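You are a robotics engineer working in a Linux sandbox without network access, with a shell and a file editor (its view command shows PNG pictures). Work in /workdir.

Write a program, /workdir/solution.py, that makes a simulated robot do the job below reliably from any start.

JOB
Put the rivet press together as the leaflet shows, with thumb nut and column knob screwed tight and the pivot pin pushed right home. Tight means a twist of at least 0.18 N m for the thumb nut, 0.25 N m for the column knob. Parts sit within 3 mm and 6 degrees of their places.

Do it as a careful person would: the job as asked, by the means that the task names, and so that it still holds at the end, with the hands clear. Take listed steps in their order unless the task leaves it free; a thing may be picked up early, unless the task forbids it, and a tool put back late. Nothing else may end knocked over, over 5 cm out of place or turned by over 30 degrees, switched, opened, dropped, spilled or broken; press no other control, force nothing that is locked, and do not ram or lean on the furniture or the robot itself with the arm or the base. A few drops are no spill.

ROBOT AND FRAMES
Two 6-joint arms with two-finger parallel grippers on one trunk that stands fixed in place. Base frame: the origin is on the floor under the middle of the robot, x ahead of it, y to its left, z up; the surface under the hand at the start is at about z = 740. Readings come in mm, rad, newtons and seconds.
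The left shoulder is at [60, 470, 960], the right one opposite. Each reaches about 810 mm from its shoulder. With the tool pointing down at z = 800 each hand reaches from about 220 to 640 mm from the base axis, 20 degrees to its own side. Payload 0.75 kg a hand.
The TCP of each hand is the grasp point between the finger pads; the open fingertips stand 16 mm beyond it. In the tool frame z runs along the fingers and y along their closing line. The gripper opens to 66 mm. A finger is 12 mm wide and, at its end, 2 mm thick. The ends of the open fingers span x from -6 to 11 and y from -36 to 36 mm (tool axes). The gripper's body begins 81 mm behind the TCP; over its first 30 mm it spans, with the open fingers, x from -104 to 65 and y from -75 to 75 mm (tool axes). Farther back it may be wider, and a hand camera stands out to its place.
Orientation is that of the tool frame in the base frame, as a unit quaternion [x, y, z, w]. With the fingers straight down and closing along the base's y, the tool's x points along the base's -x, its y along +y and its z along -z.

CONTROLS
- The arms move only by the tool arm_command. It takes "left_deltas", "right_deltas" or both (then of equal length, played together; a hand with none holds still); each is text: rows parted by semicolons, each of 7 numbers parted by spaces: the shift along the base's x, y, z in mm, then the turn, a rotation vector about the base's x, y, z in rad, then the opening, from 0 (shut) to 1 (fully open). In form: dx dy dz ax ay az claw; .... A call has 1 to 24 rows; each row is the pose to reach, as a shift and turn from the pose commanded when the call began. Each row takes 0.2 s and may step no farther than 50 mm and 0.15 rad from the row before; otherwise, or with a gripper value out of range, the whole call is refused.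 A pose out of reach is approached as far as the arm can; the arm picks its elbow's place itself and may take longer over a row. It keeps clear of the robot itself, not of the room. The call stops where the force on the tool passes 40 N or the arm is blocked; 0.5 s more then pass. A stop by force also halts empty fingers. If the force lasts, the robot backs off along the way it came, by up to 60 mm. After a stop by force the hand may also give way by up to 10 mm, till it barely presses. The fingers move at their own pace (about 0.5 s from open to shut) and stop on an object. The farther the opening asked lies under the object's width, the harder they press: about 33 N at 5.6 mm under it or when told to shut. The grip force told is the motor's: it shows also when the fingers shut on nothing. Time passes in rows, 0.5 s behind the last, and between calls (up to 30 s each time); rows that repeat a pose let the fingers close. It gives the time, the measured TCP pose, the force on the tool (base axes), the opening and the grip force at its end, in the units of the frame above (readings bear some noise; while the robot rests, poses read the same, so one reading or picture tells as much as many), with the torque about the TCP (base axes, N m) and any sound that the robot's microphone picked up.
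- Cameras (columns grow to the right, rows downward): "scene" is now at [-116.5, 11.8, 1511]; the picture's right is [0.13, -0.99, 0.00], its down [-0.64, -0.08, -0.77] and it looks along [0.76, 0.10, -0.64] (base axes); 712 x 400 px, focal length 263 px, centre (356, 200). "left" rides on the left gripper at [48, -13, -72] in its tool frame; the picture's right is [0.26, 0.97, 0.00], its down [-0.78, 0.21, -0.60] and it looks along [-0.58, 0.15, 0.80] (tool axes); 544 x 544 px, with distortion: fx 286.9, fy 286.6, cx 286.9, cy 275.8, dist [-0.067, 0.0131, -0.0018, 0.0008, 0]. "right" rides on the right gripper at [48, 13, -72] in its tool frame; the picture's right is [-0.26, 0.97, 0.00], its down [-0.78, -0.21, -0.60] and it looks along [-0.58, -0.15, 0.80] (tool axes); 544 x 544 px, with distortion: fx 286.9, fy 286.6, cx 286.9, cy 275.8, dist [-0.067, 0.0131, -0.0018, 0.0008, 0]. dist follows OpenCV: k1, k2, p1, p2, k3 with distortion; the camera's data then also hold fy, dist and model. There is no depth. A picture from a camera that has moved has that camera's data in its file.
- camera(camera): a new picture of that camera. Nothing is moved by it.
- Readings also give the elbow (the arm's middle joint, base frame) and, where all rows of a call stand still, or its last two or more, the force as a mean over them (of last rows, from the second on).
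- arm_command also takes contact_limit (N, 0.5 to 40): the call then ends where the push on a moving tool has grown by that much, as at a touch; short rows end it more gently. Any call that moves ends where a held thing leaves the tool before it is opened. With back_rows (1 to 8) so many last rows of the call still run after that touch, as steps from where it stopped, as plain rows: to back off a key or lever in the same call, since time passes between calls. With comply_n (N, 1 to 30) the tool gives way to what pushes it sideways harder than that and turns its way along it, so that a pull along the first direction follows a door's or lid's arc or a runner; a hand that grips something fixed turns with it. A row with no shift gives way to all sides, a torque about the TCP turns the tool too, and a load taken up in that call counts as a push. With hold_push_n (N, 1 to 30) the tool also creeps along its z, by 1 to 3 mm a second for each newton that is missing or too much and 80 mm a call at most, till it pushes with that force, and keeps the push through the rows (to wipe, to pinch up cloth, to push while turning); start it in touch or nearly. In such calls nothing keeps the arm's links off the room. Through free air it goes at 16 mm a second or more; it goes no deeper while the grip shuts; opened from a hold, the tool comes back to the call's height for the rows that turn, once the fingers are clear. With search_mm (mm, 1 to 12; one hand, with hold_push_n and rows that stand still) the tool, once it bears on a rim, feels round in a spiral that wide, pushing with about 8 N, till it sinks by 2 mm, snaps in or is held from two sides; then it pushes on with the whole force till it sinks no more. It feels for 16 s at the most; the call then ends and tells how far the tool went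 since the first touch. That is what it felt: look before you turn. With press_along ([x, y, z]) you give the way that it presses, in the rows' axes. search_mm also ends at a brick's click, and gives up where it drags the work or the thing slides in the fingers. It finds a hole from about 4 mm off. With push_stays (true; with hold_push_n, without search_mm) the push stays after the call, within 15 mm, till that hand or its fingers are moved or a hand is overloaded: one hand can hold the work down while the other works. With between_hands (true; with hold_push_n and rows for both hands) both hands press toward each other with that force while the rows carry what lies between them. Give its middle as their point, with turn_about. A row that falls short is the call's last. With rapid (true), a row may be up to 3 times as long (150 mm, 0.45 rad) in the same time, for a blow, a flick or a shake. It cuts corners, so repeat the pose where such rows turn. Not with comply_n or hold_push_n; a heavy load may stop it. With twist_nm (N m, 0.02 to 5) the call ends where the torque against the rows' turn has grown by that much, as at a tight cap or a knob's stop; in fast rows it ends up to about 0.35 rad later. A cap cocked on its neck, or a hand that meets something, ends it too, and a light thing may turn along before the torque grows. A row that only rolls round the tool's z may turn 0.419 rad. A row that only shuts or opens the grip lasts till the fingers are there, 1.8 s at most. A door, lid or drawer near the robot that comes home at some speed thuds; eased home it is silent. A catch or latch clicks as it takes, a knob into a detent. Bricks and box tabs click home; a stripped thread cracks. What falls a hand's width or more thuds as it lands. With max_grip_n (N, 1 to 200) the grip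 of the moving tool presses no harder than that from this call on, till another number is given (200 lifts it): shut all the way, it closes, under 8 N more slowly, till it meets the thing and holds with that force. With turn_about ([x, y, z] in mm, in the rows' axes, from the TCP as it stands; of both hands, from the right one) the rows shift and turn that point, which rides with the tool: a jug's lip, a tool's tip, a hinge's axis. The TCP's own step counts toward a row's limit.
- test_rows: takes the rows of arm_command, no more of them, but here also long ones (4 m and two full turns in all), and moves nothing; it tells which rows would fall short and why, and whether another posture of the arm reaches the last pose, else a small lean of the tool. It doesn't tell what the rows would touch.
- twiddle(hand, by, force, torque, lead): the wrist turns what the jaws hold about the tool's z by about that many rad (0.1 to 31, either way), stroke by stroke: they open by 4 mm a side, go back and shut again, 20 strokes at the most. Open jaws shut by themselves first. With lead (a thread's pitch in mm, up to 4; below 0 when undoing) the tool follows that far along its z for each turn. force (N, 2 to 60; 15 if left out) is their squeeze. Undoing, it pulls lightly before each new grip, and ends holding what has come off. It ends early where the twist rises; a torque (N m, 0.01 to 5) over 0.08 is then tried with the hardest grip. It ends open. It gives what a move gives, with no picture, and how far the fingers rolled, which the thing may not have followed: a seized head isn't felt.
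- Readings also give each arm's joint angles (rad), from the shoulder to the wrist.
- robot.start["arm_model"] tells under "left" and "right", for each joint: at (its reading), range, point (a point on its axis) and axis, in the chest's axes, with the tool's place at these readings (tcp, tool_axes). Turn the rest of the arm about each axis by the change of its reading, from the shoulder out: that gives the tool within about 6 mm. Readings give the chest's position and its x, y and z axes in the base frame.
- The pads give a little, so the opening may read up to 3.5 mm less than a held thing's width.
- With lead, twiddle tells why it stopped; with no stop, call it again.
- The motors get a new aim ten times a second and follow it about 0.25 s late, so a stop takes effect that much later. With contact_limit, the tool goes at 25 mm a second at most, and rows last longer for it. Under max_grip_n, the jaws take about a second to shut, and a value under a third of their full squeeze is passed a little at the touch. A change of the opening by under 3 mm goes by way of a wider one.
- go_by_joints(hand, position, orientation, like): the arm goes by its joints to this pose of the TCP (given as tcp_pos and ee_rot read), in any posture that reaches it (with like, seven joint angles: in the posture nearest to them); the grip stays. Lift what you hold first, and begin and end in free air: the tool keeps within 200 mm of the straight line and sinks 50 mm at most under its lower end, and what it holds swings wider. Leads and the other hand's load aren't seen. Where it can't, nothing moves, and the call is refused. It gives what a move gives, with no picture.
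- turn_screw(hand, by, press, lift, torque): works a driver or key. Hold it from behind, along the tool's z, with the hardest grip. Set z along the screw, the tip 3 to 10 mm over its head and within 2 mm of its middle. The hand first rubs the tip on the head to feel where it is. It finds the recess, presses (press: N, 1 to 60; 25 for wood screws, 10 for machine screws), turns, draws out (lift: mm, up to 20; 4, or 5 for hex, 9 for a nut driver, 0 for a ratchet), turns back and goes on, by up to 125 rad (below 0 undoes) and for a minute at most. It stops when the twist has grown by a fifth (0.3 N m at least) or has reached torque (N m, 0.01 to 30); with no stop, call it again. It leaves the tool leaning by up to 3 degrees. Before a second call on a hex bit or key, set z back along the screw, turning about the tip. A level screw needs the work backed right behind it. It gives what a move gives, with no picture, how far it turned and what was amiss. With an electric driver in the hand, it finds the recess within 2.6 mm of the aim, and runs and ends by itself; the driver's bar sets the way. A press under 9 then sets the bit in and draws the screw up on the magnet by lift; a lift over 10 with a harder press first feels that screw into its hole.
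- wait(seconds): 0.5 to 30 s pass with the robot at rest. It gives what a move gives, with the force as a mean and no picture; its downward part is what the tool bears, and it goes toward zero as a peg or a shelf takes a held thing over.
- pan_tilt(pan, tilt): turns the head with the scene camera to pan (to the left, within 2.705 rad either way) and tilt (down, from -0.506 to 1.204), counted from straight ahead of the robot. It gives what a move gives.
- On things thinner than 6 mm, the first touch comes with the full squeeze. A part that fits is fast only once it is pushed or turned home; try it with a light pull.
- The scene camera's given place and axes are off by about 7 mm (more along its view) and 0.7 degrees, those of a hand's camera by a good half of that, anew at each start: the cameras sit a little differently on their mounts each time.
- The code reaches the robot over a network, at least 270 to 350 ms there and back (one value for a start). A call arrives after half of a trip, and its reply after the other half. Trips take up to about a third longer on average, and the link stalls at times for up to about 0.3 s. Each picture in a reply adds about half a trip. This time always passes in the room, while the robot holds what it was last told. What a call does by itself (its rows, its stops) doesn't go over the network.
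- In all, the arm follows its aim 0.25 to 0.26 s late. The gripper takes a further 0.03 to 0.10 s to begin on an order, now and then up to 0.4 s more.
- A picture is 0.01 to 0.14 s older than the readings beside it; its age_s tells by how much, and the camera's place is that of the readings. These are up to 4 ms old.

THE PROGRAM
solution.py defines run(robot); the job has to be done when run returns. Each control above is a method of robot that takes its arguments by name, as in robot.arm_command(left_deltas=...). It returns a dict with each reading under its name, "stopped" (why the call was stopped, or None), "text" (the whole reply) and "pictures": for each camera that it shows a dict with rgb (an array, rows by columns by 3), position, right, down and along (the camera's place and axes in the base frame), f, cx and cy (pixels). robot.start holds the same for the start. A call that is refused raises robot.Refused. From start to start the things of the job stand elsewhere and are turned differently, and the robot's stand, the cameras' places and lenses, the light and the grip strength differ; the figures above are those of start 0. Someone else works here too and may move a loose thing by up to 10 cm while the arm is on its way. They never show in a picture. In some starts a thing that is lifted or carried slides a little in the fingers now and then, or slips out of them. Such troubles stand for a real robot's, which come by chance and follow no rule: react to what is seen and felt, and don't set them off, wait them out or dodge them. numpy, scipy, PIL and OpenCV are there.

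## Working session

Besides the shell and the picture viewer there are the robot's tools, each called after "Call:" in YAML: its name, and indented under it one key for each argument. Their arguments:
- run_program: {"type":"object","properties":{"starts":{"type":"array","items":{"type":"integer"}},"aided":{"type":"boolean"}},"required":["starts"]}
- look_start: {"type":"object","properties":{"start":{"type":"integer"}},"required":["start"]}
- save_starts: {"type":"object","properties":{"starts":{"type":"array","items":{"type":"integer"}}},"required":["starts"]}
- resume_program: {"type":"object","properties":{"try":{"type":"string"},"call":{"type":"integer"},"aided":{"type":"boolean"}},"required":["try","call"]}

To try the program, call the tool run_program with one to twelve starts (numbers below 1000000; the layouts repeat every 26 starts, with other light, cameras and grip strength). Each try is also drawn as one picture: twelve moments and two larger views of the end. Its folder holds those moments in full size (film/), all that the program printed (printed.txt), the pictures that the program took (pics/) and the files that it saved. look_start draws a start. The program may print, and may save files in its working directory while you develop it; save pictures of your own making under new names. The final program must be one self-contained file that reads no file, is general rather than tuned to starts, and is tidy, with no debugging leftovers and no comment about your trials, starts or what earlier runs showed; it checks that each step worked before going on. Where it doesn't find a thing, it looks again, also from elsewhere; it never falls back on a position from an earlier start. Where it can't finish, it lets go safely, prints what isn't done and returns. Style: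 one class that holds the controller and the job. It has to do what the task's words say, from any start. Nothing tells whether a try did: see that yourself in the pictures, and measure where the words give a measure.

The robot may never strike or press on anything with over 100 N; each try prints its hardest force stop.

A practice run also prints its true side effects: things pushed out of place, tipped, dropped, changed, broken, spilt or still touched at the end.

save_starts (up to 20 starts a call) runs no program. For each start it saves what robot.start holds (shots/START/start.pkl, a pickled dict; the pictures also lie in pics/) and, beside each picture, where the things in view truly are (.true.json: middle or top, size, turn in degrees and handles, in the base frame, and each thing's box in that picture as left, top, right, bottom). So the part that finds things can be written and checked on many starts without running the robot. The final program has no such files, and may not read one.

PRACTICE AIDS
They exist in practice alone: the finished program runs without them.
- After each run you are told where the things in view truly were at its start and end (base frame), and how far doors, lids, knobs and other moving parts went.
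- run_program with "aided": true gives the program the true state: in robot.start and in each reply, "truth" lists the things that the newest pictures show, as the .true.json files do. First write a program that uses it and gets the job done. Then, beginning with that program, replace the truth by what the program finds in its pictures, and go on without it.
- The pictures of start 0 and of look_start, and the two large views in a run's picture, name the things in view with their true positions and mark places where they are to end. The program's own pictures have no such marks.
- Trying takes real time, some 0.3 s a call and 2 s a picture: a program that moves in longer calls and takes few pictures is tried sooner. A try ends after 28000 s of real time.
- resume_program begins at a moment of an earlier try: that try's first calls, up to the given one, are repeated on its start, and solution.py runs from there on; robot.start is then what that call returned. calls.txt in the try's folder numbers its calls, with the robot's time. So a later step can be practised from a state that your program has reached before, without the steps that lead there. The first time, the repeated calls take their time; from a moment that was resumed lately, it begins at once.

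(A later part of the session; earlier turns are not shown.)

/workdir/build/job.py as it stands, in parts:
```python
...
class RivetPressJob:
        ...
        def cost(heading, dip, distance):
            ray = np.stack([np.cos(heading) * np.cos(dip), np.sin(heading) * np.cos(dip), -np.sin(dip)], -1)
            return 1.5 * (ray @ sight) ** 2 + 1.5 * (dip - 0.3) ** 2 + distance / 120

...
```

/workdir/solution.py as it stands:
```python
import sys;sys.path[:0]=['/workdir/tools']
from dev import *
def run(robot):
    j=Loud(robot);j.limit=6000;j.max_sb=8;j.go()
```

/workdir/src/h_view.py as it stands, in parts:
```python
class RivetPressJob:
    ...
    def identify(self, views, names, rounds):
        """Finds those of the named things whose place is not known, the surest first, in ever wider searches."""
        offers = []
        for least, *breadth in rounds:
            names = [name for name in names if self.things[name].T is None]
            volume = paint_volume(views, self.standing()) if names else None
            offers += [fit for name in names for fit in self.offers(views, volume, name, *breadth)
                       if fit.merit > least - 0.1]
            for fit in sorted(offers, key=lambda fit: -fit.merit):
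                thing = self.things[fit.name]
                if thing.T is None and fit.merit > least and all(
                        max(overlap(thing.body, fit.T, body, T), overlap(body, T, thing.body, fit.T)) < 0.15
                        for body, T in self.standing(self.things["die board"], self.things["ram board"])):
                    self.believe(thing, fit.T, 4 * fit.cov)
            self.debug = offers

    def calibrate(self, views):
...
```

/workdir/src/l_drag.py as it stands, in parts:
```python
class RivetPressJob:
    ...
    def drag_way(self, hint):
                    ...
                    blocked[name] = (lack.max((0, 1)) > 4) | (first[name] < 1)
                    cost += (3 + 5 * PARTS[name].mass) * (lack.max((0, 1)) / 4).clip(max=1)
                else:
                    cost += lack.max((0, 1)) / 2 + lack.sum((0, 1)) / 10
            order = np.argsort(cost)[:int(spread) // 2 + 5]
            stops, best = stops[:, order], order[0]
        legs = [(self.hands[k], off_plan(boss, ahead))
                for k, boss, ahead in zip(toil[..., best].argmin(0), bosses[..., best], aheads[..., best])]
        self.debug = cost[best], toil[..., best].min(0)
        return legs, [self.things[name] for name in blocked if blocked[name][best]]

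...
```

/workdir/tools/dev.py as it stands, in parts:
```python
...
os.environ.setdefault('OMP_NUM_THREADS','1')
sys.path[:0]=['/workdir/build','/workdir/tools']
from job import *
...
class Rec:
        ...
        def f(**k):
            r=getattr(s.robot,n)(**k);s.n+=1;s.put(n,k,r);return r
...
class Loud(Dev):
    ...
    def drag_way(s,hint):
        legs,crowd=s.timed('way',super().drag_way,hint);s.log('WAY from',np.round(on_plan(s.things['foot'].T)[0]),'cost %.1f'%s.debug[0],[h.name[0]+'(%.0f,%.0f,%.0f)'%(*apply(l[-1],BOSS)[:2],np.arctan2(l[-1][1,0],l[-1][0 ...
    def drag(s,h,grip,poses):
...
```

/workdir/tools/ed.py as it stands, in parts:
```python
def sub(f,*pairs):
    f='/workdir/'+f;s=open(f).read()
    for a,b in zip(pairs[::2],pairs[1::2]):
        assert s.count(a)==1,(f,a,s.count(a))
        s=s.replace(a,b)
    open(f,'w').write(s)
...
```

```bash
cd /workdir && rm -rf /tmp/src_ctx13 && cp -r src /tmp/src_ctx13 && python3 - <<'E'
import sys;sys.path[:0]=['/workdir/tools']
from ed import *
sub('src/h_view.py','''            self.debug = offers
''','')
sub('src/l_drag.py','''        self.debug = cost[best], toil[..., best].min(0)
''','')
sub('tools/dev.py',"""'cost %.1f'%s.debug[0],""",'')
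E
cp solution.py tools/stub.py; python3 tools/build.py final; python3 tools/lint.py | grep -v "unused local"; grep -n "debug" solution.py; sed -n 1,300p solution.py
```

```text
2412 lines
unused {'solid', 'ys', 'zs'}
unknown attrs set() unused methods {'cost', 'refined', 'nearness', 'weak', 'worth', 'assemble', 'sights_at', '__init__'}
"""Assembles the rivet press with two soft arms, guided by the hand cameras.

Lengths are in mm and angles in rad. A pose is a 4 x 4 matrix in the base frame.
"""
import heapq
from contextlib import suppress
from itertools import cycle, islice, takewhile
from types import SimpleNamespace as Record

import cv2
import numpy as np
from scipy.spatial import ConvexHull
from scipy.spatial.distance import cdist
from scipy.spatial.transform import Rotation

EX, EY, EZ = np.eye(3)
DEG = np.pi / 180


# ---------------------------------------------------------------- poses

def turn(vector):
    vector = np.asarray(vector, float)
    if vector.ndim == 1:
        return cv2.Rodrigues(vector)[0]
    return Rotation.from_rotvec(vector.reshape(-1, 3)).as_matrix().reshape(vector.shape + (3,))


def turn_vector(matrix):
    return Rotation.from_matrix(matrix).as_rotvec()


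def pose(position=(0, 0, 0), axes=np.eye(3)):
    """One pose, or a stack of them if position or axes are stacked."""
    position, axes = np.asarray(position, float), np.asarray(axes, float)
    T = np.zeros(np.broadcast_shapes(position.shape[:-1], axes.shape[:-2]) + (4, 4))
    T[..., :3, :3], T[..., :3, 3], T[..., 3, 3] = axes, position, 1
    return T


def spun(axis, angles):
    """Poses turned about an axis through the origin."""
    return pose(axes=turn(np.multiply.outer(angles, axis)))


def inverse(T):
    axes = np.swapaxes(T[..., :3, :3], -1, -2)
    return pose(-(axes @ T[..., :3, 3:])[..., 0], axes)


def apply(T, points):
    points = np.asarray(points, float)
    origin = T[..., None, :3, 3] if points.ndim > 1 else T[..., :3, 3]
    return points @ np.swapaxes(T[..., :3, :3], -1, -2) + origin


def shifted(T, shift):
    return pose(T[..., :3, 3] + shift, T[..., :3, :3])


def nudged(T, step):
    """T shifted by step[:3] and turned about its own origin by step[3:], both in base axes."""
    return pose(T[:3, 3] + step[..., :3], turn(step[..., 3:]) @ T[:3, :3])


def difference(A, B):
    """The step that nudges B onto A."""
    return np.r_[A[:3, 3] - B[:3, 3], turn_vector(A[:3, :3] @ B[:3, :3].T)]


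def between(A, B, count):
    """Poses on the straight way from A to B, without A."""
    return nudged(A, np.outer(np.arange(1, count + 1) / count, difference(B, A)))


def lever_arm(offset):
    """Maps the nudge of a body to that of a frame which is fixed to it at the offset."""
    A = np.eye(6)
    A[:3, 3:] = cross(np.eye(3), offset).T
    return A


def unit(v):
    v = np.asarray(v, float)
    return v / np.maximum(np.linalg.norm(v, axis=-1, keepdims=True), 1e-12)


def norm(v):
    return float(np.linalg.norm(v))


def cross(a, b):
    return a[..., [1, 2, 0]] * b[..., [2, 0, 1]] - a[..., [2, 0, 1]] * b[..., [1, 2, 0]]


def angle_between(a, b):
    return float(np.arccos(np.clip(unit(a) @ unit(b), -1, 1)))


def aligning(a, b):
    """The least rotation that takes direction a to direction b."""
    axis = cross(unit(a), unit(b))
    if norm(axis) < 1e-9:
        axis = cross(unit(a), EX if abs(unit(a)[0]) < 0.9 else EY)
    return turn(unit(axis) * angle_between(a, b))


# ---------------------------------------------------------------- shapes

def box(xs, ys, zs, paint=None, bevel=0.0):
    """A block between the given bounds; without paint it is a hole."""
    low, high = np.array([xs, ys, zs], float).T
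    return Record(round=False, T=pose((low + high) / 2), half=(high - low) / 2, paint=paint, bevel=bevel)


def rod(start, end, diameter, paint=None, bevel=0.0):
    """A cylinder between two points; without paint it is a bore."""
    start, end = np.array(start, float), np.array(end, float)
    half = np.array([diameter, diameter, norm(end - start)]) / 2
    return Record(round=True, T=pose((start + end) / 2, aligning(EZ, end - start)), half=half, paint=paint,
                  bevel=bevel)


def post(x, y, zs, diameter, paint=None, bevel=0.0):
    return rod((x, y, zs[0]), (x, y, zs[1]), diameter, paint, bevel)


def moved(piece, T):
    piece.T = T @ piece.T
    return piece


def piece_distance(piece, points):
    """Signed distance of points from one piece."""
    d = np.abs((points - piece.T[:3, 3]) @ piece.T[:3, :3])
    if piece.round:
        d = np.stack([np.hypot(d[:, 0], d[:, 1]) - piece.half[0], d[:, 2] - piece.half[2]], 1)
    else:
        d = d - piece.half
    return np.sqrt((np.maximum(d, 0) ** 2).sum(1)) + np.minimum(d.max(1), 0)


def filled(pieces, points):
    solid = np.any([piece_distance(p, points) < 0 for p in pieces if p.paint], 0)
    for p in pieces:
        if not p.paint:
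            solid &= piece_distance(p, points) > 0
    return solid


def piece_edges(piece, step):
    """Rows of (point, normal of one face, normal of the other) along the edges of a piece."""
    rows = []
    if piece.round:
        a = np.linspace(0, 2 * np.pi, max(14, int(2 * np.pi * piece.half[0] / step)), endpoint=False)
        out = np.stack([np.cos(a), np.sin(a), 0 * a], 1)
        for up in (EZ, -EZ):
            rows.append(np.stack([(out + up) * piece.half, out, up + 0 * out], 1))
    else:
        for k in range(3):
            n = max(2, int(2 * piece.half[k] / step))
            along = np.outer((np.arange(n) + 0.5) / n * 2 - 1, np.eye(3)[k])
            for one in np.outer((1, -1), np.eye(3)[k - 1]):
                for other in np.outer((1, -1), np.eye(3)[k - 2]):
                    rows.append(np.stack([(along + one + other) * piece.half, one + 0 * along,
                                          other + 0 * along], 1))
    rows = np.vstack(rows) @ piece.T[:3, :3].T
    rows[:, 0] += piece.T[:3, 3]
    return rows


def piece_skin(piece, step=8.0):
    """Points spread over the surface of a piece."""
    x, y, z = (np.linspace(-1, 1, int(2 * h / step) + 2) for h in piece.half)
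    if piece.round:
        a = np.linspace(0, 2 * np.pi, 12, endpoint=False)
        points = np.array([(np.cos(t), np.sin(t), h) for t in a for h in z])
    else:
        points = np.stack(np.meshgrid(x, y, z), -1).reshape(-1, 3)
        points = points[np.abs(points).max(1) == 1]
    return apply(piece.T, points * piece.half)


def shape(step, *pieces):
    """A body made of pieces, with points every step mm along its true edges."""
    rows = [piece_edges(p, min(step, 0.5 * p.half.max())) for p in pieces]
    owner = np.concatenate([np.full(len(r), i) for i, r in enumerate(rows)])
    point, one, other = np.vstack(rows).transpose(1, 0, 2)
    around = sum(filled(pieces, point + 0.2 * (a * one + b * other)).astype(int) for a in (1, -1) for b in (1, -1))
    keep = around % 2 == 1
    bevel = np.array([p.bevel for p in pieces])[owner] * (around == 1)
    low, high = point.min(0), point.max(0)
    return Record(pieces=pieces, step=step, point=point[keep], one=one[keep], other=other[keep],
                  bevel=bevel[keep], owner=owner[keep], convex=around[keep] == 1, bounds=box(*zip(low, high)),
                  middle=(low + high) / 2, radius=norm(high - low) / 2,
                  skin=np.vstack([piece_skin(p) for p in pieces if p.paint]))


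def body_distance(body, T, points, within):
    """Distance of points from the body at T; beyond `within` it is only a lower bound."""
    local = (points - T[:3, 3]) @ T[:3, :3]
    distance = piece_distance(body.bounds, local)
    near = distance < within
    if near.any():
        distance[near] = np.min([piece_distance(p, local[near]) for p in body.pieces if p.paint], 0)
    return distance


def solid(corners):
    """A convex solid: its corners and the planes of its faces."""
    hull = ConvexHull(corners)
    return Record(corners=hull.points[hull.vertices], faces=hull.points[hull.simplices],
                  planes=np.unique(hull.equations.round(4), axis=0))


def solid_distance(body, points):
    return (points @ body.planes[:, :3].T + body.planes[:, 3]).max(1)


def behind_solid(body, eye, points, margin):
    """Which points a convex solid, grown by the margin, hides from the eye."""
    start = body.planes[:, :3] @ eye + body.planes[:, 3] - margin
    rate = (points - eye) @ body.planes[:, :3].T
    crossing = -start / np.where(np.abs(rate) < 1e-9, 1e-9, rate)
    enter = np.where(rate < 0, crossing, 0).max(1)
    return enter < np.where(rate < 0, 1, crossing).min(1).clip(max=1)


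def ray_span(piece, eye, rays):
    """Where rays from eye enter and leave a piece, in units of their length."""
    o = (eye - piece.T[:3, 3]) @ piece.T[:3, :3]
    d = rays @ piece.T[:3, :3]
    d = np.where(np.abs(d) < 1e-9, 1e-9, d)
    a, b = (-piece.half - o) / d, (piece.half - o) / d
    near, far = np.minimum(a, b), np.maximum(a, b)
    if not piece.round:
        return near.max(1), far.min(1)
    flat = d[:, 0] ** 2 + d[:, 1] ** 2
    mid = -(d[:, :2] @ o[:2]) / flat
    square = mid ** 2 - (o[:2] @ o[:2] - piece.half[0] ** 2) / flat
    root = np.where(square > 0, np.sqrt(np.abs(square)), -1.0)
    return np.maximum(near[:, 2], mid - root), np.minimum(far[:, 2], mid + root)


def first_hit(body, eye, rays):
    """How far along each ray the body is met (inf if not), and which piece is met."""
    holes = [ray_span(p, eye, rays) for p in body.pieces if not p.paint]
    depth, owner = np.full(len(rays), np.inf), np.full(len(rays), -1)
    for i, p in enumerate(body.pieces):
        if p.paint:
            near, far = ray_span(p, eye, rays)
            for a, b in holes:
                near = np.where((a <= near + 1e-4) & (b > near), b, near)
            hit = (near < far - 1e-4) & (near > 0) & (near < depth)
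            depth[hit], owner[hit] = near[hit], i
    return depth, owner


def outline(body, eye):
    """Edge points of a body that an eye in its frame sees: points, tangents, outward normals, pieces, rim flags."""
    view = unit(eye - body.point)
    a, b = (view * body.one).sum(1), (view * body.other).sum(1)
    rim = (a * b < 0) & body.convex
    out = unit(np.where(rim[:, None], np.abs(b)[:, None] * body.one + np.abs(a)[:, None] * body.other,
                        body.one + body.other))
    keep = ~body.convex | (np.maximum(a, b) > 0)
    points = body.point + body.bevel[:, None] * (out - body.one - body.other)
    rows = [(body.point[keep], points[keep], cross(body.one, body.other)[keep], out[keep], body.owner[keep],
             rim[keep])]
    for i, p in enumerate(body.pieces):
        o = (eye - p.T[:3, 3]) @ p.T[:3, :3]
        if p.round and p.paint and np.hypot(o[0], o[1]) > p.half[0]:
            n = max(3, int(2 * p.half[2] / min(body.step, 2.5)))
            along = np.outer(((np.arange(n) + 0.5) / n * 2 - 1) * (p.half[2] - p.bevel), EZ)
            for side in (1, -1):
                a = np.arctan2(o[1], o[0]) + side * np.arccos(p.half[0] / np.hypot(o[0], o[1]))
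                out = np.array([np.cos(a), np.sin(a), 0])
                points = apply(p.T, along + p.half[0] * out)
                rows.append((points, points, np.tile(p.T[:3, 2], (n, 1)), np.tile(p.T[:3, :3] @ out, (n, 1)),
                             np.full(n, i), np.ones(n, bool)))
    sharp, *columns = [np.concatenate(c) for c in zip(*rows)]
    rays = sharp - eye
    seen = first_hit(body, eye, rays)[0] > 1 - 2.0 / np.linalg.norm(rays, axis=1)
    return [c[seen] for c in columns]


# ---------------------------------------------------------------- pictures

def develop(picture):
    """Undistorts a picture and prepares its colours and edges for measuring."""
    K = np.array([[picture["f"], 0, picture["cx"]], [0, picture.get("fy", picture["f"]), picture["cy"]], [0, 0, 1.0]])
    rgb = np.ascontiguousarray(picture["rgb"])
    if "dist" in picture:
        maps = cv2.initUndistortRectifyMap(K, np.array(picture["dist"], float), None, K, rgb.shape[1::-1],
                                           cv2.CV_32FC1)
        rgb = cv2.remap(rgb, *maps, cv2.INTER_CUBIC, borderMode=cv2.BORDER_REPLICATE)
    smooth = cv2.GaussianBlur(rgb.astype(np.float32), (0, 0), 0.7)
    light = cv2.GaussianBlur(smooth.mean(2), (0, 0), 5.0)[..., None] + 40
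    gx, gy = (cv2.Scharr(smooth, -1, *order, scale=1 / 32) / np.sqrt(light * 140) * 140 for order in ((1, 0), (0, 1)))
    tensor = np.dstack([(gx * gx).sum(2), (gx * gy).sum(2), (gy * gy).sum(2)])
```

Call:
run_program:
  starts: [130,131,132,133,134,135]

```text
start 130: the program ran to its end; ended at 1591 s after 750 calls; force stops 1, the hardest at 40 N; side effects: none; picture: runs/049_start130/film.png
truly, at the start (base frame, mm): press foot middle [558.0, 47.0, 805.0], turned -87.0 degrees; brass die middle [551.0, 183.0, 763.0], turned -145.0 degrees; edge guide middle [412.0, 189.0, 755.0], turned 169.0 degrees; column spacer middle [681.0, 330.0, 758.0], turned 10.0 degrees; press head middle [443.0, -82.0, 792.0], turned -112.0 degrees; return spring middle [715.0, -203.0, 753.0], turned -27.0 degrees; press ram middle [611.0, -352.0, 785.0], turned -24.0 degrees; press lever middle [539.0, -287.0, 785.0], turned -87.0 degrees; pivot pin middle [469.0, -204.0, 765.0], turned 165.0 degrees; thumb nut middle [523.0, 348.0, 767.0], turned -97.0 degrees; column knob middle [557.0, 286.0, 764.0], turned 172.0 degrees; ram board middle [535.0, -212.0, 759.0], turned -87.0 degrees; die board middle [543.0, 280.0, 750.0], turned -90.0 degrees; leaflet middle [794.0, 89.0, 873.0], turned -90.0 degrees
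truly, at the end (base frame, mm): press foot middle [323.0, 107.0, 805.0], turned -101.0 degrees; brass die middle [274.0, 116.0, 780.0], turned -177.0 degrees; edge guide middle [315.0, 109.0, 780.0], turned -102.0 degrees; column spacer middle [376.0, 97.0, 796.0], turned 170.0 degrees; press head middle [324.0, 107.0, 871.0], turned -101.0 degrees; return spring middle [273.0, 116.0, 873.0], turned -58.0 degrees; press ram middle [273.0, 117.0, 853.0], turned -64.0 degrees; press lever middle [240.0, 123.0, 926.0], turned -101.0 degrees; pivot pin middle [308.0, 105.0, 902.0], turned 169.0 degrees; thumb nut middle [310.0, 67.0, 790.0], turned -8.0 degrees; column knob middle [377.0, 97.0, 875.0], turned -93.0 degrees; die board middle [543.0, 280.0, 750.0], turned -90.0 degrees; ram board middle [535.0, -212.0, 759.0], turned -87.0 degrees
Setback: the spacer is not where it should be
The press is assembled.

start 131: the program ran to its end; ended at 1650 s after 807 calls; force stops 0; side effects: none; picture: runs/049_start131/film.png
truly, at the start (base frame, mm): press foot middle [569.0, 80.0, 805.0], turned 155.0 degrees; brass die middle [450.0, 354.0, 763.0], turned -60.0 degrees; edge guide middle [384.0, 425.0, 761.0], turned 5.0 degrees; column spacer middle [394.0, 213.0, 772.0], turned -93.0 degrees; press head middle [363.0, -103.0, 758.0], turned -179.0 degrees; return spring middle [356.0, 140.0, 753.0], turned -16.0 degrees; press ram middle [632.0, -380.0, 785.0], turned -123.0 degrees; press lever middle [543.0, -245.0, 785.0], turned -90.0 degrees; pivot pin middle [478.0, -159.0, 765.0], turned 158.0 degrees; thumb nut middle [517.0, 306.0, 767.0], turned 77.0 degrees; column knob middle [678.0, 343.0, 758.0], turned 95.0 degrees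; ram board middle [543.0, -170.0, 759.0], turned -90.0 degrees; die board middle [536.0, 340.0, 750.0], turned -90.0 degrees; leaflet middle [798.0, 134.0, 873.0], turned -94.0 degrees
truly, at the end (base frame, mm): press foot middle [325.0, 117.0, 805.0], turned -112.0 degrees; brass die middle [278.0, 136.0, 780.0], turned -99.0 degrees; edge guide middle [317.0, 120.0, 780.0], turned -112.0 degrees; column spacer middle [376.0, 96.0, 796.0], turned -111.0 degrees; press head middle [326.0, 116.0, 871.0], turned -112.0 degrees; return spring middle [277.0, 136.0, 873.0], turned -165.0 degrees; press ram middle [278.0, 136.0, 853.0], turned -25.0 degrees; press lever middle [247.0, 149.0, 926.0], turned -112.0 degrees; pivot pin middle [310.0, 117.0, 902.0], turned -22.0 degrees; thumb nut middle [304.0, 80.0, 790.0], turned 161.0 degrees; column knob middle [376.0, 96.0, 875.0], turned 84.0 degrees; die board middle [536.0, 340.0, 750.0], turned -90.0 degrees; ram board middle [540.0, -170.0, 759.0], turned -89.0 degrees
The press is assembled.

start 132: the program ran to its end; ended at 1303 s after 641 calls; force stops 0; side effects: none; picture: runs/049_start132/film.png
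truly, at the start (base frame, mm): press foot middle [473.0, -70.0, 805.0], turned -70.0 degrees; brass die middle [493.0, 76.0, 763.0], turned 78.0 degrees; edge guide middle [413.0, 253.0, 763.0], turned 37.0 degrees; column spacer middle [564.0, 135.0, 781.0], turned 79.0 degrees; press head middle [545.0, -235.0, 793.0], turned -90.0 degrees; return spring middle [676.0, -240.0, 753.0], turned 166.0 degrees; press ram middle [433.0, -187.0, 785.0], turned 3.0 degrees; press lever middle [543.0, -395.0, 785.0], turned -90.0 degrees; pivot pin middle [478.0, -309.0, 765.0], turned 160.0 degrees; thumb nut middle [508.0, 159.0, 767.0], turned -170.0 degrees; column knob middle [664.0, 123.0, 755.0], turned 120.0 degrees; ram board middle [543.0, -320.0, 759.0], turned -90.0 degrees; navy mesh sample middle [259.0, 655.0, 757.0]; beige mesh sample middle [538.0, 659.0, 756.0]
truly, at the end (base frame, mm): press foot middle [323.0, -113.0, 805.0], turned -73.0 degrees; brass die middle [275.0, -128.0, 780.0], turned 20.0 degrees; edge guide middle [316.0, -116.0, 780.0], turned -72.0 degrees; column spacer middle [376.0, -97.0, 796.0], turned 17.0 degrees; press head middle [325.0, -113.0, 871.0], turned -73.0 degrees; return spring middle [275.0, -129.0, 873.0], turned -176.0 degrees; press ram middle [276.0, -128.0, 853.0], turned -15.0 degrees; press lever middle [244.0, -138.0, 926.0], turned -72.0 degrees; pivot pin middle [312.0, -122.0, 902.0], turned -163.0 degrees; thumb nut middle [331.0, -155.0, 790.0], turned -70.0 degrees; column knob middle [376.0, -97.0, 875.0], turned 119.0 degrees; ram board middle [542.0, -320.0, 759.0], turned -90.0 degrees; navy mesh sample middle [259.0, 655.0, 757.0]; die board middle [530.0, 179.0, 750.0], turned -90.0 degrees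; beige mesh sample middle [538.0, 659.0, 756.0]
The press is assembled.

start 133: the program ran to its end; ended at 1409 s after 689 calls; force stops 0; side effects: none; picture: runs/049_start133/film.png
truly, at the start (base frame, mm): press foot middle [569.0, 11.0, 805.0], turned -85.0 degrees; brass die middle [397.0, 121.0, 754.0], turned 65.0 degrees; edge guide middle [402.0, 335.0, 756.0], turned 47.0 degrees; column spacer middle [700.0, 259.0, 772.0], turned -13.0 degrees; press head middle [604.0, -200.0, 793.0], turned -95.0 degrees; return spring middle [482.0, -113.0, 753.0], turned -16.0 degrees; press ram middle [422.0, -62.0, 785.0], turned 74.0 degrees; press lever middle [543.0, -357.0, 785.0], turned -87.0 degrees; pivot pin middle [473.0, -275.0, 765.0], turned 165.0 degrees; thumb nut middle [507.0, 132.0, 767.0], turned 176.0 degrees; column knob middle [673.0, 134.0, 758.0], turned -137.0 degrees; ram board middle [538.0, -282.0, 759.0], turned -87.0 degrees; navy mesh sample middle [259.0, 705.0, 757.0]; beige mesh sample middle [538.0, 709.0, 756.0]
truly, at the end (base frame, mm): press foot middle [322.0, -103.0, 805.0], turned -62.0 degrees; brass die middle [278.0, -126.0, 780.0], turned 101.0 degrees; edge guide middle [314.0, -106.0, 780.0], turned -62.0 degrees; column spacer middle [370.0, -77.0, 796.0], turned -62.0 degrees; press head middle [324.0, -103.0, 871.0], turned -61.0 degrees; return spring middle [278.0, -128.0, 873.0], turned -118.0 degrees; press ram middle [279.0, -128.0, 853.0], turned 67.0 degrees; press lever middle [249.0, -143.0, 926.0], turned -61.0 degrees; pivot pin middle [313.0, -114.0, 902.0], turned -151.0 degrees; thumb nut middle [337.0, -142.0, 790.0], turned -118.0 degrees; column knob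 middle [370.0, -77.0, 875.0], turned 135.0 degrees; ram board middle [539.0, -282.0, 759.0], turned -87.0 degrees; die board middle [543.0, 230.0, 750.0], turned -90.0 degrees; navy mesh sample middle [259.0, 705.0, 757.0]
The press is assembled.

start 134: the program ran to its end; ended at 1556 s after 733 calls; force stops 0; side effects: none; picture: runs/049_start134/film.png
truly, at the start (base frame, mm): press foot middle [502.0, 128.0, 805.0], turned 125.0 degrees; brass die middle [560.0, 354.0, 763.0], turned 125.0 degrees; edge guide middle [475.0, 360.0, 756.0], turned -90.0 degrees; column spacer middle [626.0, 500.0, 781.0], turned -113.0 degrees; press head middle [677.0, 141.0, 784.0], turned 5.0 degrees; return spring middle [648.0, -41.0, 762.0], turned -8.0 degrees; press ram middle [397.0, -34.0, 785.0], turned 82.0 degrees; press lever middle [593.0, -195.0, 785.0], turned -90.0 degrees; pivot pin middle [528.0, -109.0, 765.0], turned 156.0 degrees; thumb nut middle [635.0, 362.0, 767.0], turned 168.0 degrees; column knob middle [667.0, 273.0, 764.0], turned -85.0 degrees; die board middle [593.0, 380.0, 750.0], turned -90.0 degrees
truly, at the end (base frame, mm): press foot middle [319.0, 107.0, 805.0], turned -110.0 degrees; brass die middle [272.0, 124.0, 780.0], turned 82.0 degrees; edge guide middle [312.0, 111.0, 780.0], turned -110.0 degrees; column spacer middle [371.0, 89.0, 796.0], turned -110.0 degrees; press head middle [321.0, 107.0, 871.0], turned -110.0 degrees; return spring middle [272.0, 125.0, 873.0], turned 5.0 degrees; press ram middle [272.0, 124.0, 853.0], turned 127.0 degrees; press lever middle [240.0, 136.0, 926.0], turned -110.0 degrees; pivot pin middle [304.0, 107.0, 902.0], turned 160.0 degrees; thumb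 nut middle [300.0, 69.0, 790.0], turned 128.0 degrees; column knob middle [371.0, 89.0, 875.0], turned 134.0 degrees; die board middle [592.0, 381.0, 750.0], turned -91.0 degrees
Setback: the guide is not where it should be
The press is assembled.

start 135: the program ran to its end; ended at 1553 s after 748 calls; force stops 0; side effects: none; picture: runs/049_start135/film.png
truly, at the start (base frame, mm): press foot middle [443.0, -4.0, 805.0], turned -4.0 degrees; brass die middle [684.0, 323.0, 754.0], turned -135.0 degrees; edge guide middle [525.0, 367.0, 763.0], turned -106.0 degrees; column spacer middle [554.0, 262.0, 781.0], turned -126.0 degrees; press head middle [551.0, -165.0, 793.0], turned -93.0 degrees; return spring middle [610.0, -313.0, 762.0], turned 9.0 degrees; press ram middle [400.0, -171.0, 785.0], turned -167.0 degrees; press lever middle [549.0, -360.0, 785.0], turned -89.0 degrees; pivot pin middle [482.0, -275.0, 765.0], turned 163.0 degrees; thumb nut middle [616.0, 6.0, 758.0], turned 104.0 degrees; column knob middle [625.0, 90.0, 759.0], turned 23.0 degrees; ram board middle [548.0, -285.0, 759.0], turned -89.0 degrees
truly, at the end (base frame, mm): press foot middle [322.0, 109.0, 805.0], turned -117.0 degrees; brass die middle [278.0, 132.0, 780.0], turned 138.0 degrees; edge guide middle [315.0, 114.0, 780.0], turned -117.0 degrees; column spacer middle [371.0, 85.0, 796.0], turned -117.0 degrees; press head middle [324.0, 108.0, 871.0], turned -117.0 degrees; return spring middle [277.0, 132.0, 873.0], turned -44.0 degrees; press ram middle [277.0, 132.0, 853.0], turned -74.0 degrees; press lever middle [247.0, 145.0, 926.0], turned -115.0 degrees; pivot pin middle [308.0, 111.0, 902.0], turned -27.0 degrees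; thumb nut middle [299.0, 74.0, 790.0], turned 102.0 degrees; column knob middle [371.0, 84.0, 875.0], turned 42.0 degrees; ram board middle [546.0, -285.0, 759.0], turned -89.0 degrees; die board middle [543.0, 230.0, 750.0], turned -90.0 degrees; navy mesh sample middle [259.0, 705.0, 757.0]
The press is assembled.
```

```bash
cd /workdir && cat > tools/chk.py <<'E'
"""each stdin line: start, then x y z yaw of foot die guide spacer head spring ram lever pin nut knob"""
import sys,numpy as np
N='die guide spacer head spring ram lever pin nut knob'.split()
G=dict(die=(0,-50,780),guide=(0,-8,780),spacer=(0,55,796),head=(0,2,871),spring=(0,-50,873),ram=(0,-50,853),lever=(0,-83.5,926),pin=(5,-13,902),nut=(42,-5,790),knob=(0,55,875))
for l in sys.stdin:
    if not l.strip(): continue
    v=np.array(l.split(),float);s=int(v[0]);v=v[1:].reshape(-1,4);f=v[0]
    P=v[1:,0]+1j*v[1:,1]-f[0]-1j*f[1]
    fixed=[N.index(k) for k in('die','spacer','nut','knob')]
    g=np.array([complex(*G[k][:2]) for k in N]);rot=np.sum(P[fixed]*g[fixed].conj());rot/=abs(rot)
    off=np.hypot(abs(P/rot-g),v[1:,2]-[G[k][2] for k in N]);yaw=lambda k,m:(v[1+N.index(k),3]-f[3]+m/2)%m-m/2
    print(s,'worst %.1f mm (%s)'%(off.max(),N[off.argmax()]),'turns',[int(yaw(k,m)) for k,m in(('guide',360),('spacer',90),('head',360),('lever',360))],'pin out %.1f'%((P/rot)[7].real-5-((P/rot)[6].real*68/138)))
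E
python3 tools/chk.py <<'E'
130 323 107 805 -101 274 116 780 0 315 109 780 -102 376 97 796 170 324 107 871 -101 273 116 873 0 273 117 853 0 240 123 926 -101 308 105 902 169 310 67 790 0 377 97 875 0
131 325 117 805 -112 278 136 780 0 317 120 780 -112 376 96 796 -111 326 116 871 -112 277 136 873 0 278 136 853 0 247 149 926 -112 310 117 902 -22 304 80 790 0 376 96 875 0
132 323 -113 805 -73 275 -128 780 0 316 -116 780 -72 376 -97 796 17 325 -113 871 -73 275 -129 873 0 276 -128 853 0 244 -138 926 -72 312 -122 902 0 331 -155 790 0 376 -97 875 0
133 322 -103 805 -62 278 -126 780 0 314 -106 780 -62 370 -77 796 -62 324 -103 871 -61 278 -128 873 0 279 -128 853 0 249 -143 926 -61 313 -114 902 0 337 -142 790 0 370 -77 875 0
134 319 107 805 -110 272 124 780 0 312 111 780 -110 371 89 796 -110 321 107 871 -110 272 125 873 0 272 124 853 0 240 136 926 -110 304 107 902 0 300 69 790 0 371 89 875 0
135 322 109 805 -117 278 132 780 0 315 114 780 -117 371 85 796 -117 324 108 871 -117 277 132 873 0 277 132 853 0 247 145 926 -115 308 111 902 0 299 74 790 0 371 84 875 0
E
ls runs/049_start135; cp solution.py /workdir/build/good_049.py
```

```text
130 worst 1.4 mm (pin) turns [-1, 1, 0, 0] pin out -0.1
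131 worst 1.8 mm (spring) turns [0, 1, 0, 0] pin out 0.7
132 worst 1.3 mm (spring) turns [1, 0, 0, 1] pin out 0.0
133 worst 1.8 mm (ram) turns [0, 0, 1, 1] pin out 0.0
134 worst 1.4 mm (guide) turns [0, 0, 0, 0] pin out 0.5
135 worst 1.7 mm (lever) turns [0, 0, 0, 2] pin out -1.3
calls.txt
film
film.png
pics
printed.txt
solution.py
```

View /workdir/runs/049_start135/film.png

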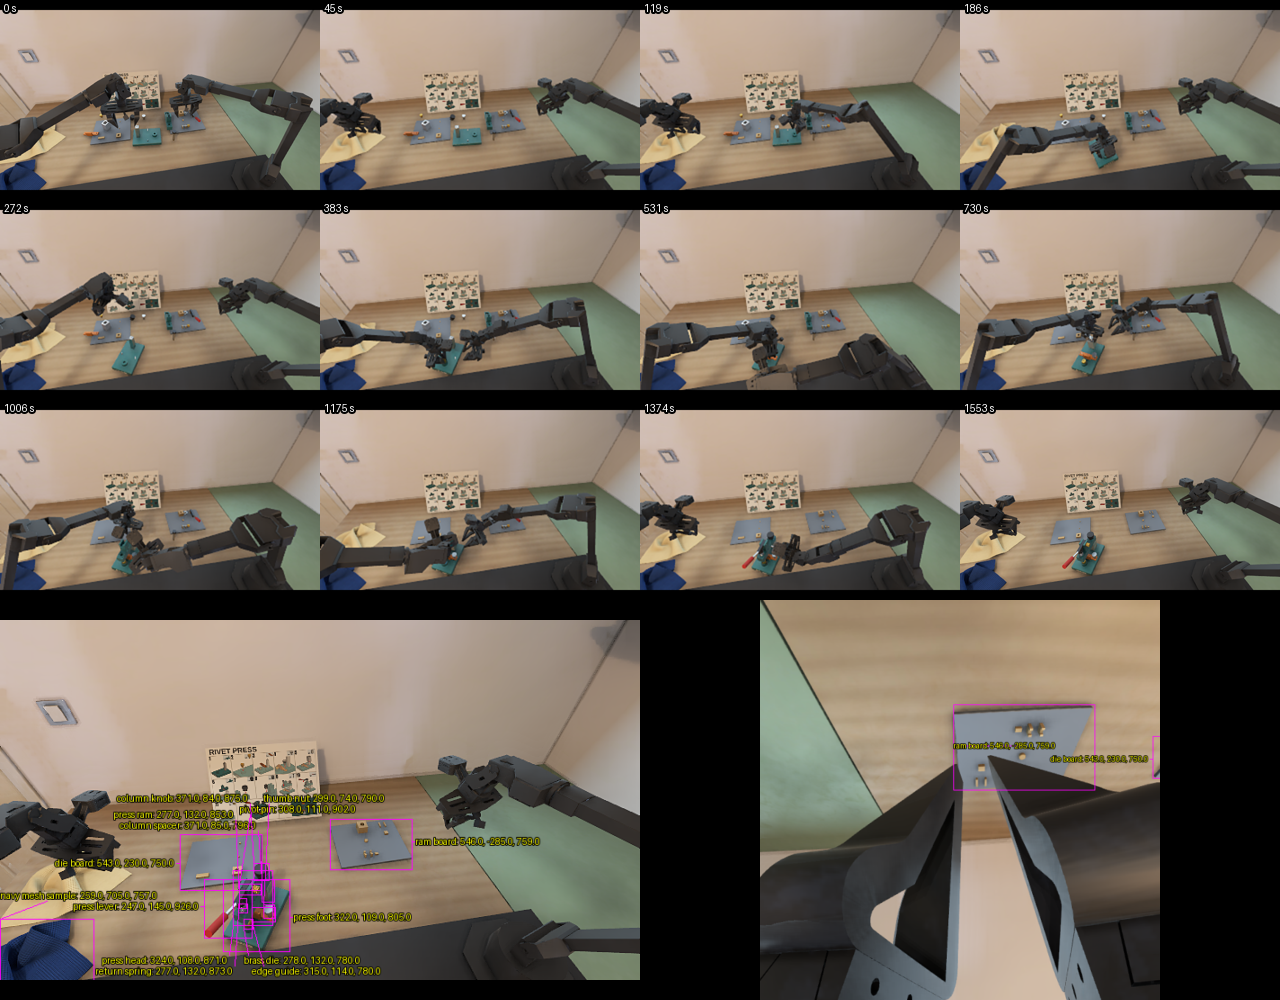

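```bash
cd /workdir; ls; cmp solution.py build/good_049.py && echo same; wc -l solution.py; cat tools/chk.py
```

```text
build
pics
runs
shots
solution.py
src
start0
tools
v
same
2412 solution.py
"""each stdin line: start, then x y z yaw of foot die guide spacer head spring ram lever pin nut knob"""
import sys,numpy as np
N='die guide spacer head spring ram lever pin nut knob'.split()
G=dict(die=(0,-50,780),guide=(0,-8,780),spacer=(0,55,796),head=(0,2,871),spring=(0,-50,873),ram=(0,-50,853),lever=(0,-83.5,926),pin=(5,-13,902),nut=(42,-5,790),knob=(0,55,875))
for l in sys.stdin:
    if not l.strip(): continue
    v=np.array(l.split(),float);s=int(v[0]);v=v[1:].reshape(-1,4);f=v[0]
    P=v[1:,0]+1j*v[1:,1]-f[0]-1j*f[1]
    fixed=[N.index(k) for k in('die','spacer','nut','knob')]
    g=np.array([complex(*G[k][:2]) for k in N]);rot=np.sum(P[fixed]*g[fixed].conj());rot/=abs(rot)
    off=np.hypot(abs(P/rot-g),v[1:,2]-[G[k][2] for k in N]);yaw=lambda k,m:(v[1+N.index(k),3]-f[3]+m/2)%m-m/2
    print(s,'worst %.1f mm (%s)'%(off.max(),N[off.argmax()]),'turns',[int(yaw(k,m)) for k,m in(('guide',360),('spacer',90),('head',360),('lever',360))],'pin out %.1f'%((P/rot)[7].real-5-((P/rot)[6].real*68/138)))
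[ctx6] Starts of one run_program call run in parallel. Leaflet is not in truth.
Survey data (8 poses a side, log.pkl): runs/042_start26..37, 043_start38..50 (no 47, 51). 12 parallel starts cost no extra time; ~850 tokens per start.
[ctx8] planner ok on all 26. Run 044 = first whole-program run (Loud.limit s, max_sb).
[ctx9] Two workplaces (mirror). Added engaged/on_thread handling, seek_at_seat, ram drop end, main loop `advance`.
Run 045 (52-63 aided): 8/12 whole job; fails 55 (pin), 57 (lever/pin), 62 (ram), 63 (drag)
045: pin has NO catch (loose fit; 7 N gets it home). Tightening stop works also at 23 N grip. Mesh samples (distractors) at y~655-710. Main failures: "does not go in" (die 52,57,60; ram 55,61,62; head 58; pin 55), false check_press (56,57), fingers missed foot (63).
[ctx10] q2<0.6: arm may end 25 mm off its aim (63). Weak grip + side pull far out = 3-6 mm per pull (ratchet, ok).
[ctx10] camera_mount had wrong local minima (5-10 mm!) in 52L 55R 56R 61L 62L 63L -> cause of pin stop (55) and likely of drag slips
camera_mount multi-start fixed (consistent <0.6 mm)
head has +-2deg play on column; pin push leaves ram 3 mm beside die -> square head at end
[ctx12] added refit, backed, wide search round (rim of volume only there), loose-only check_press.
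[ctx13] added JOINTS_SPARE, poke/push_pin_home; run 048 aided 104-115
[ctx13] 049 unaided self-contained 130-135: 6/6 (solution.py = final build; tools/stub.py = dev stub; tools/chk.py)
```

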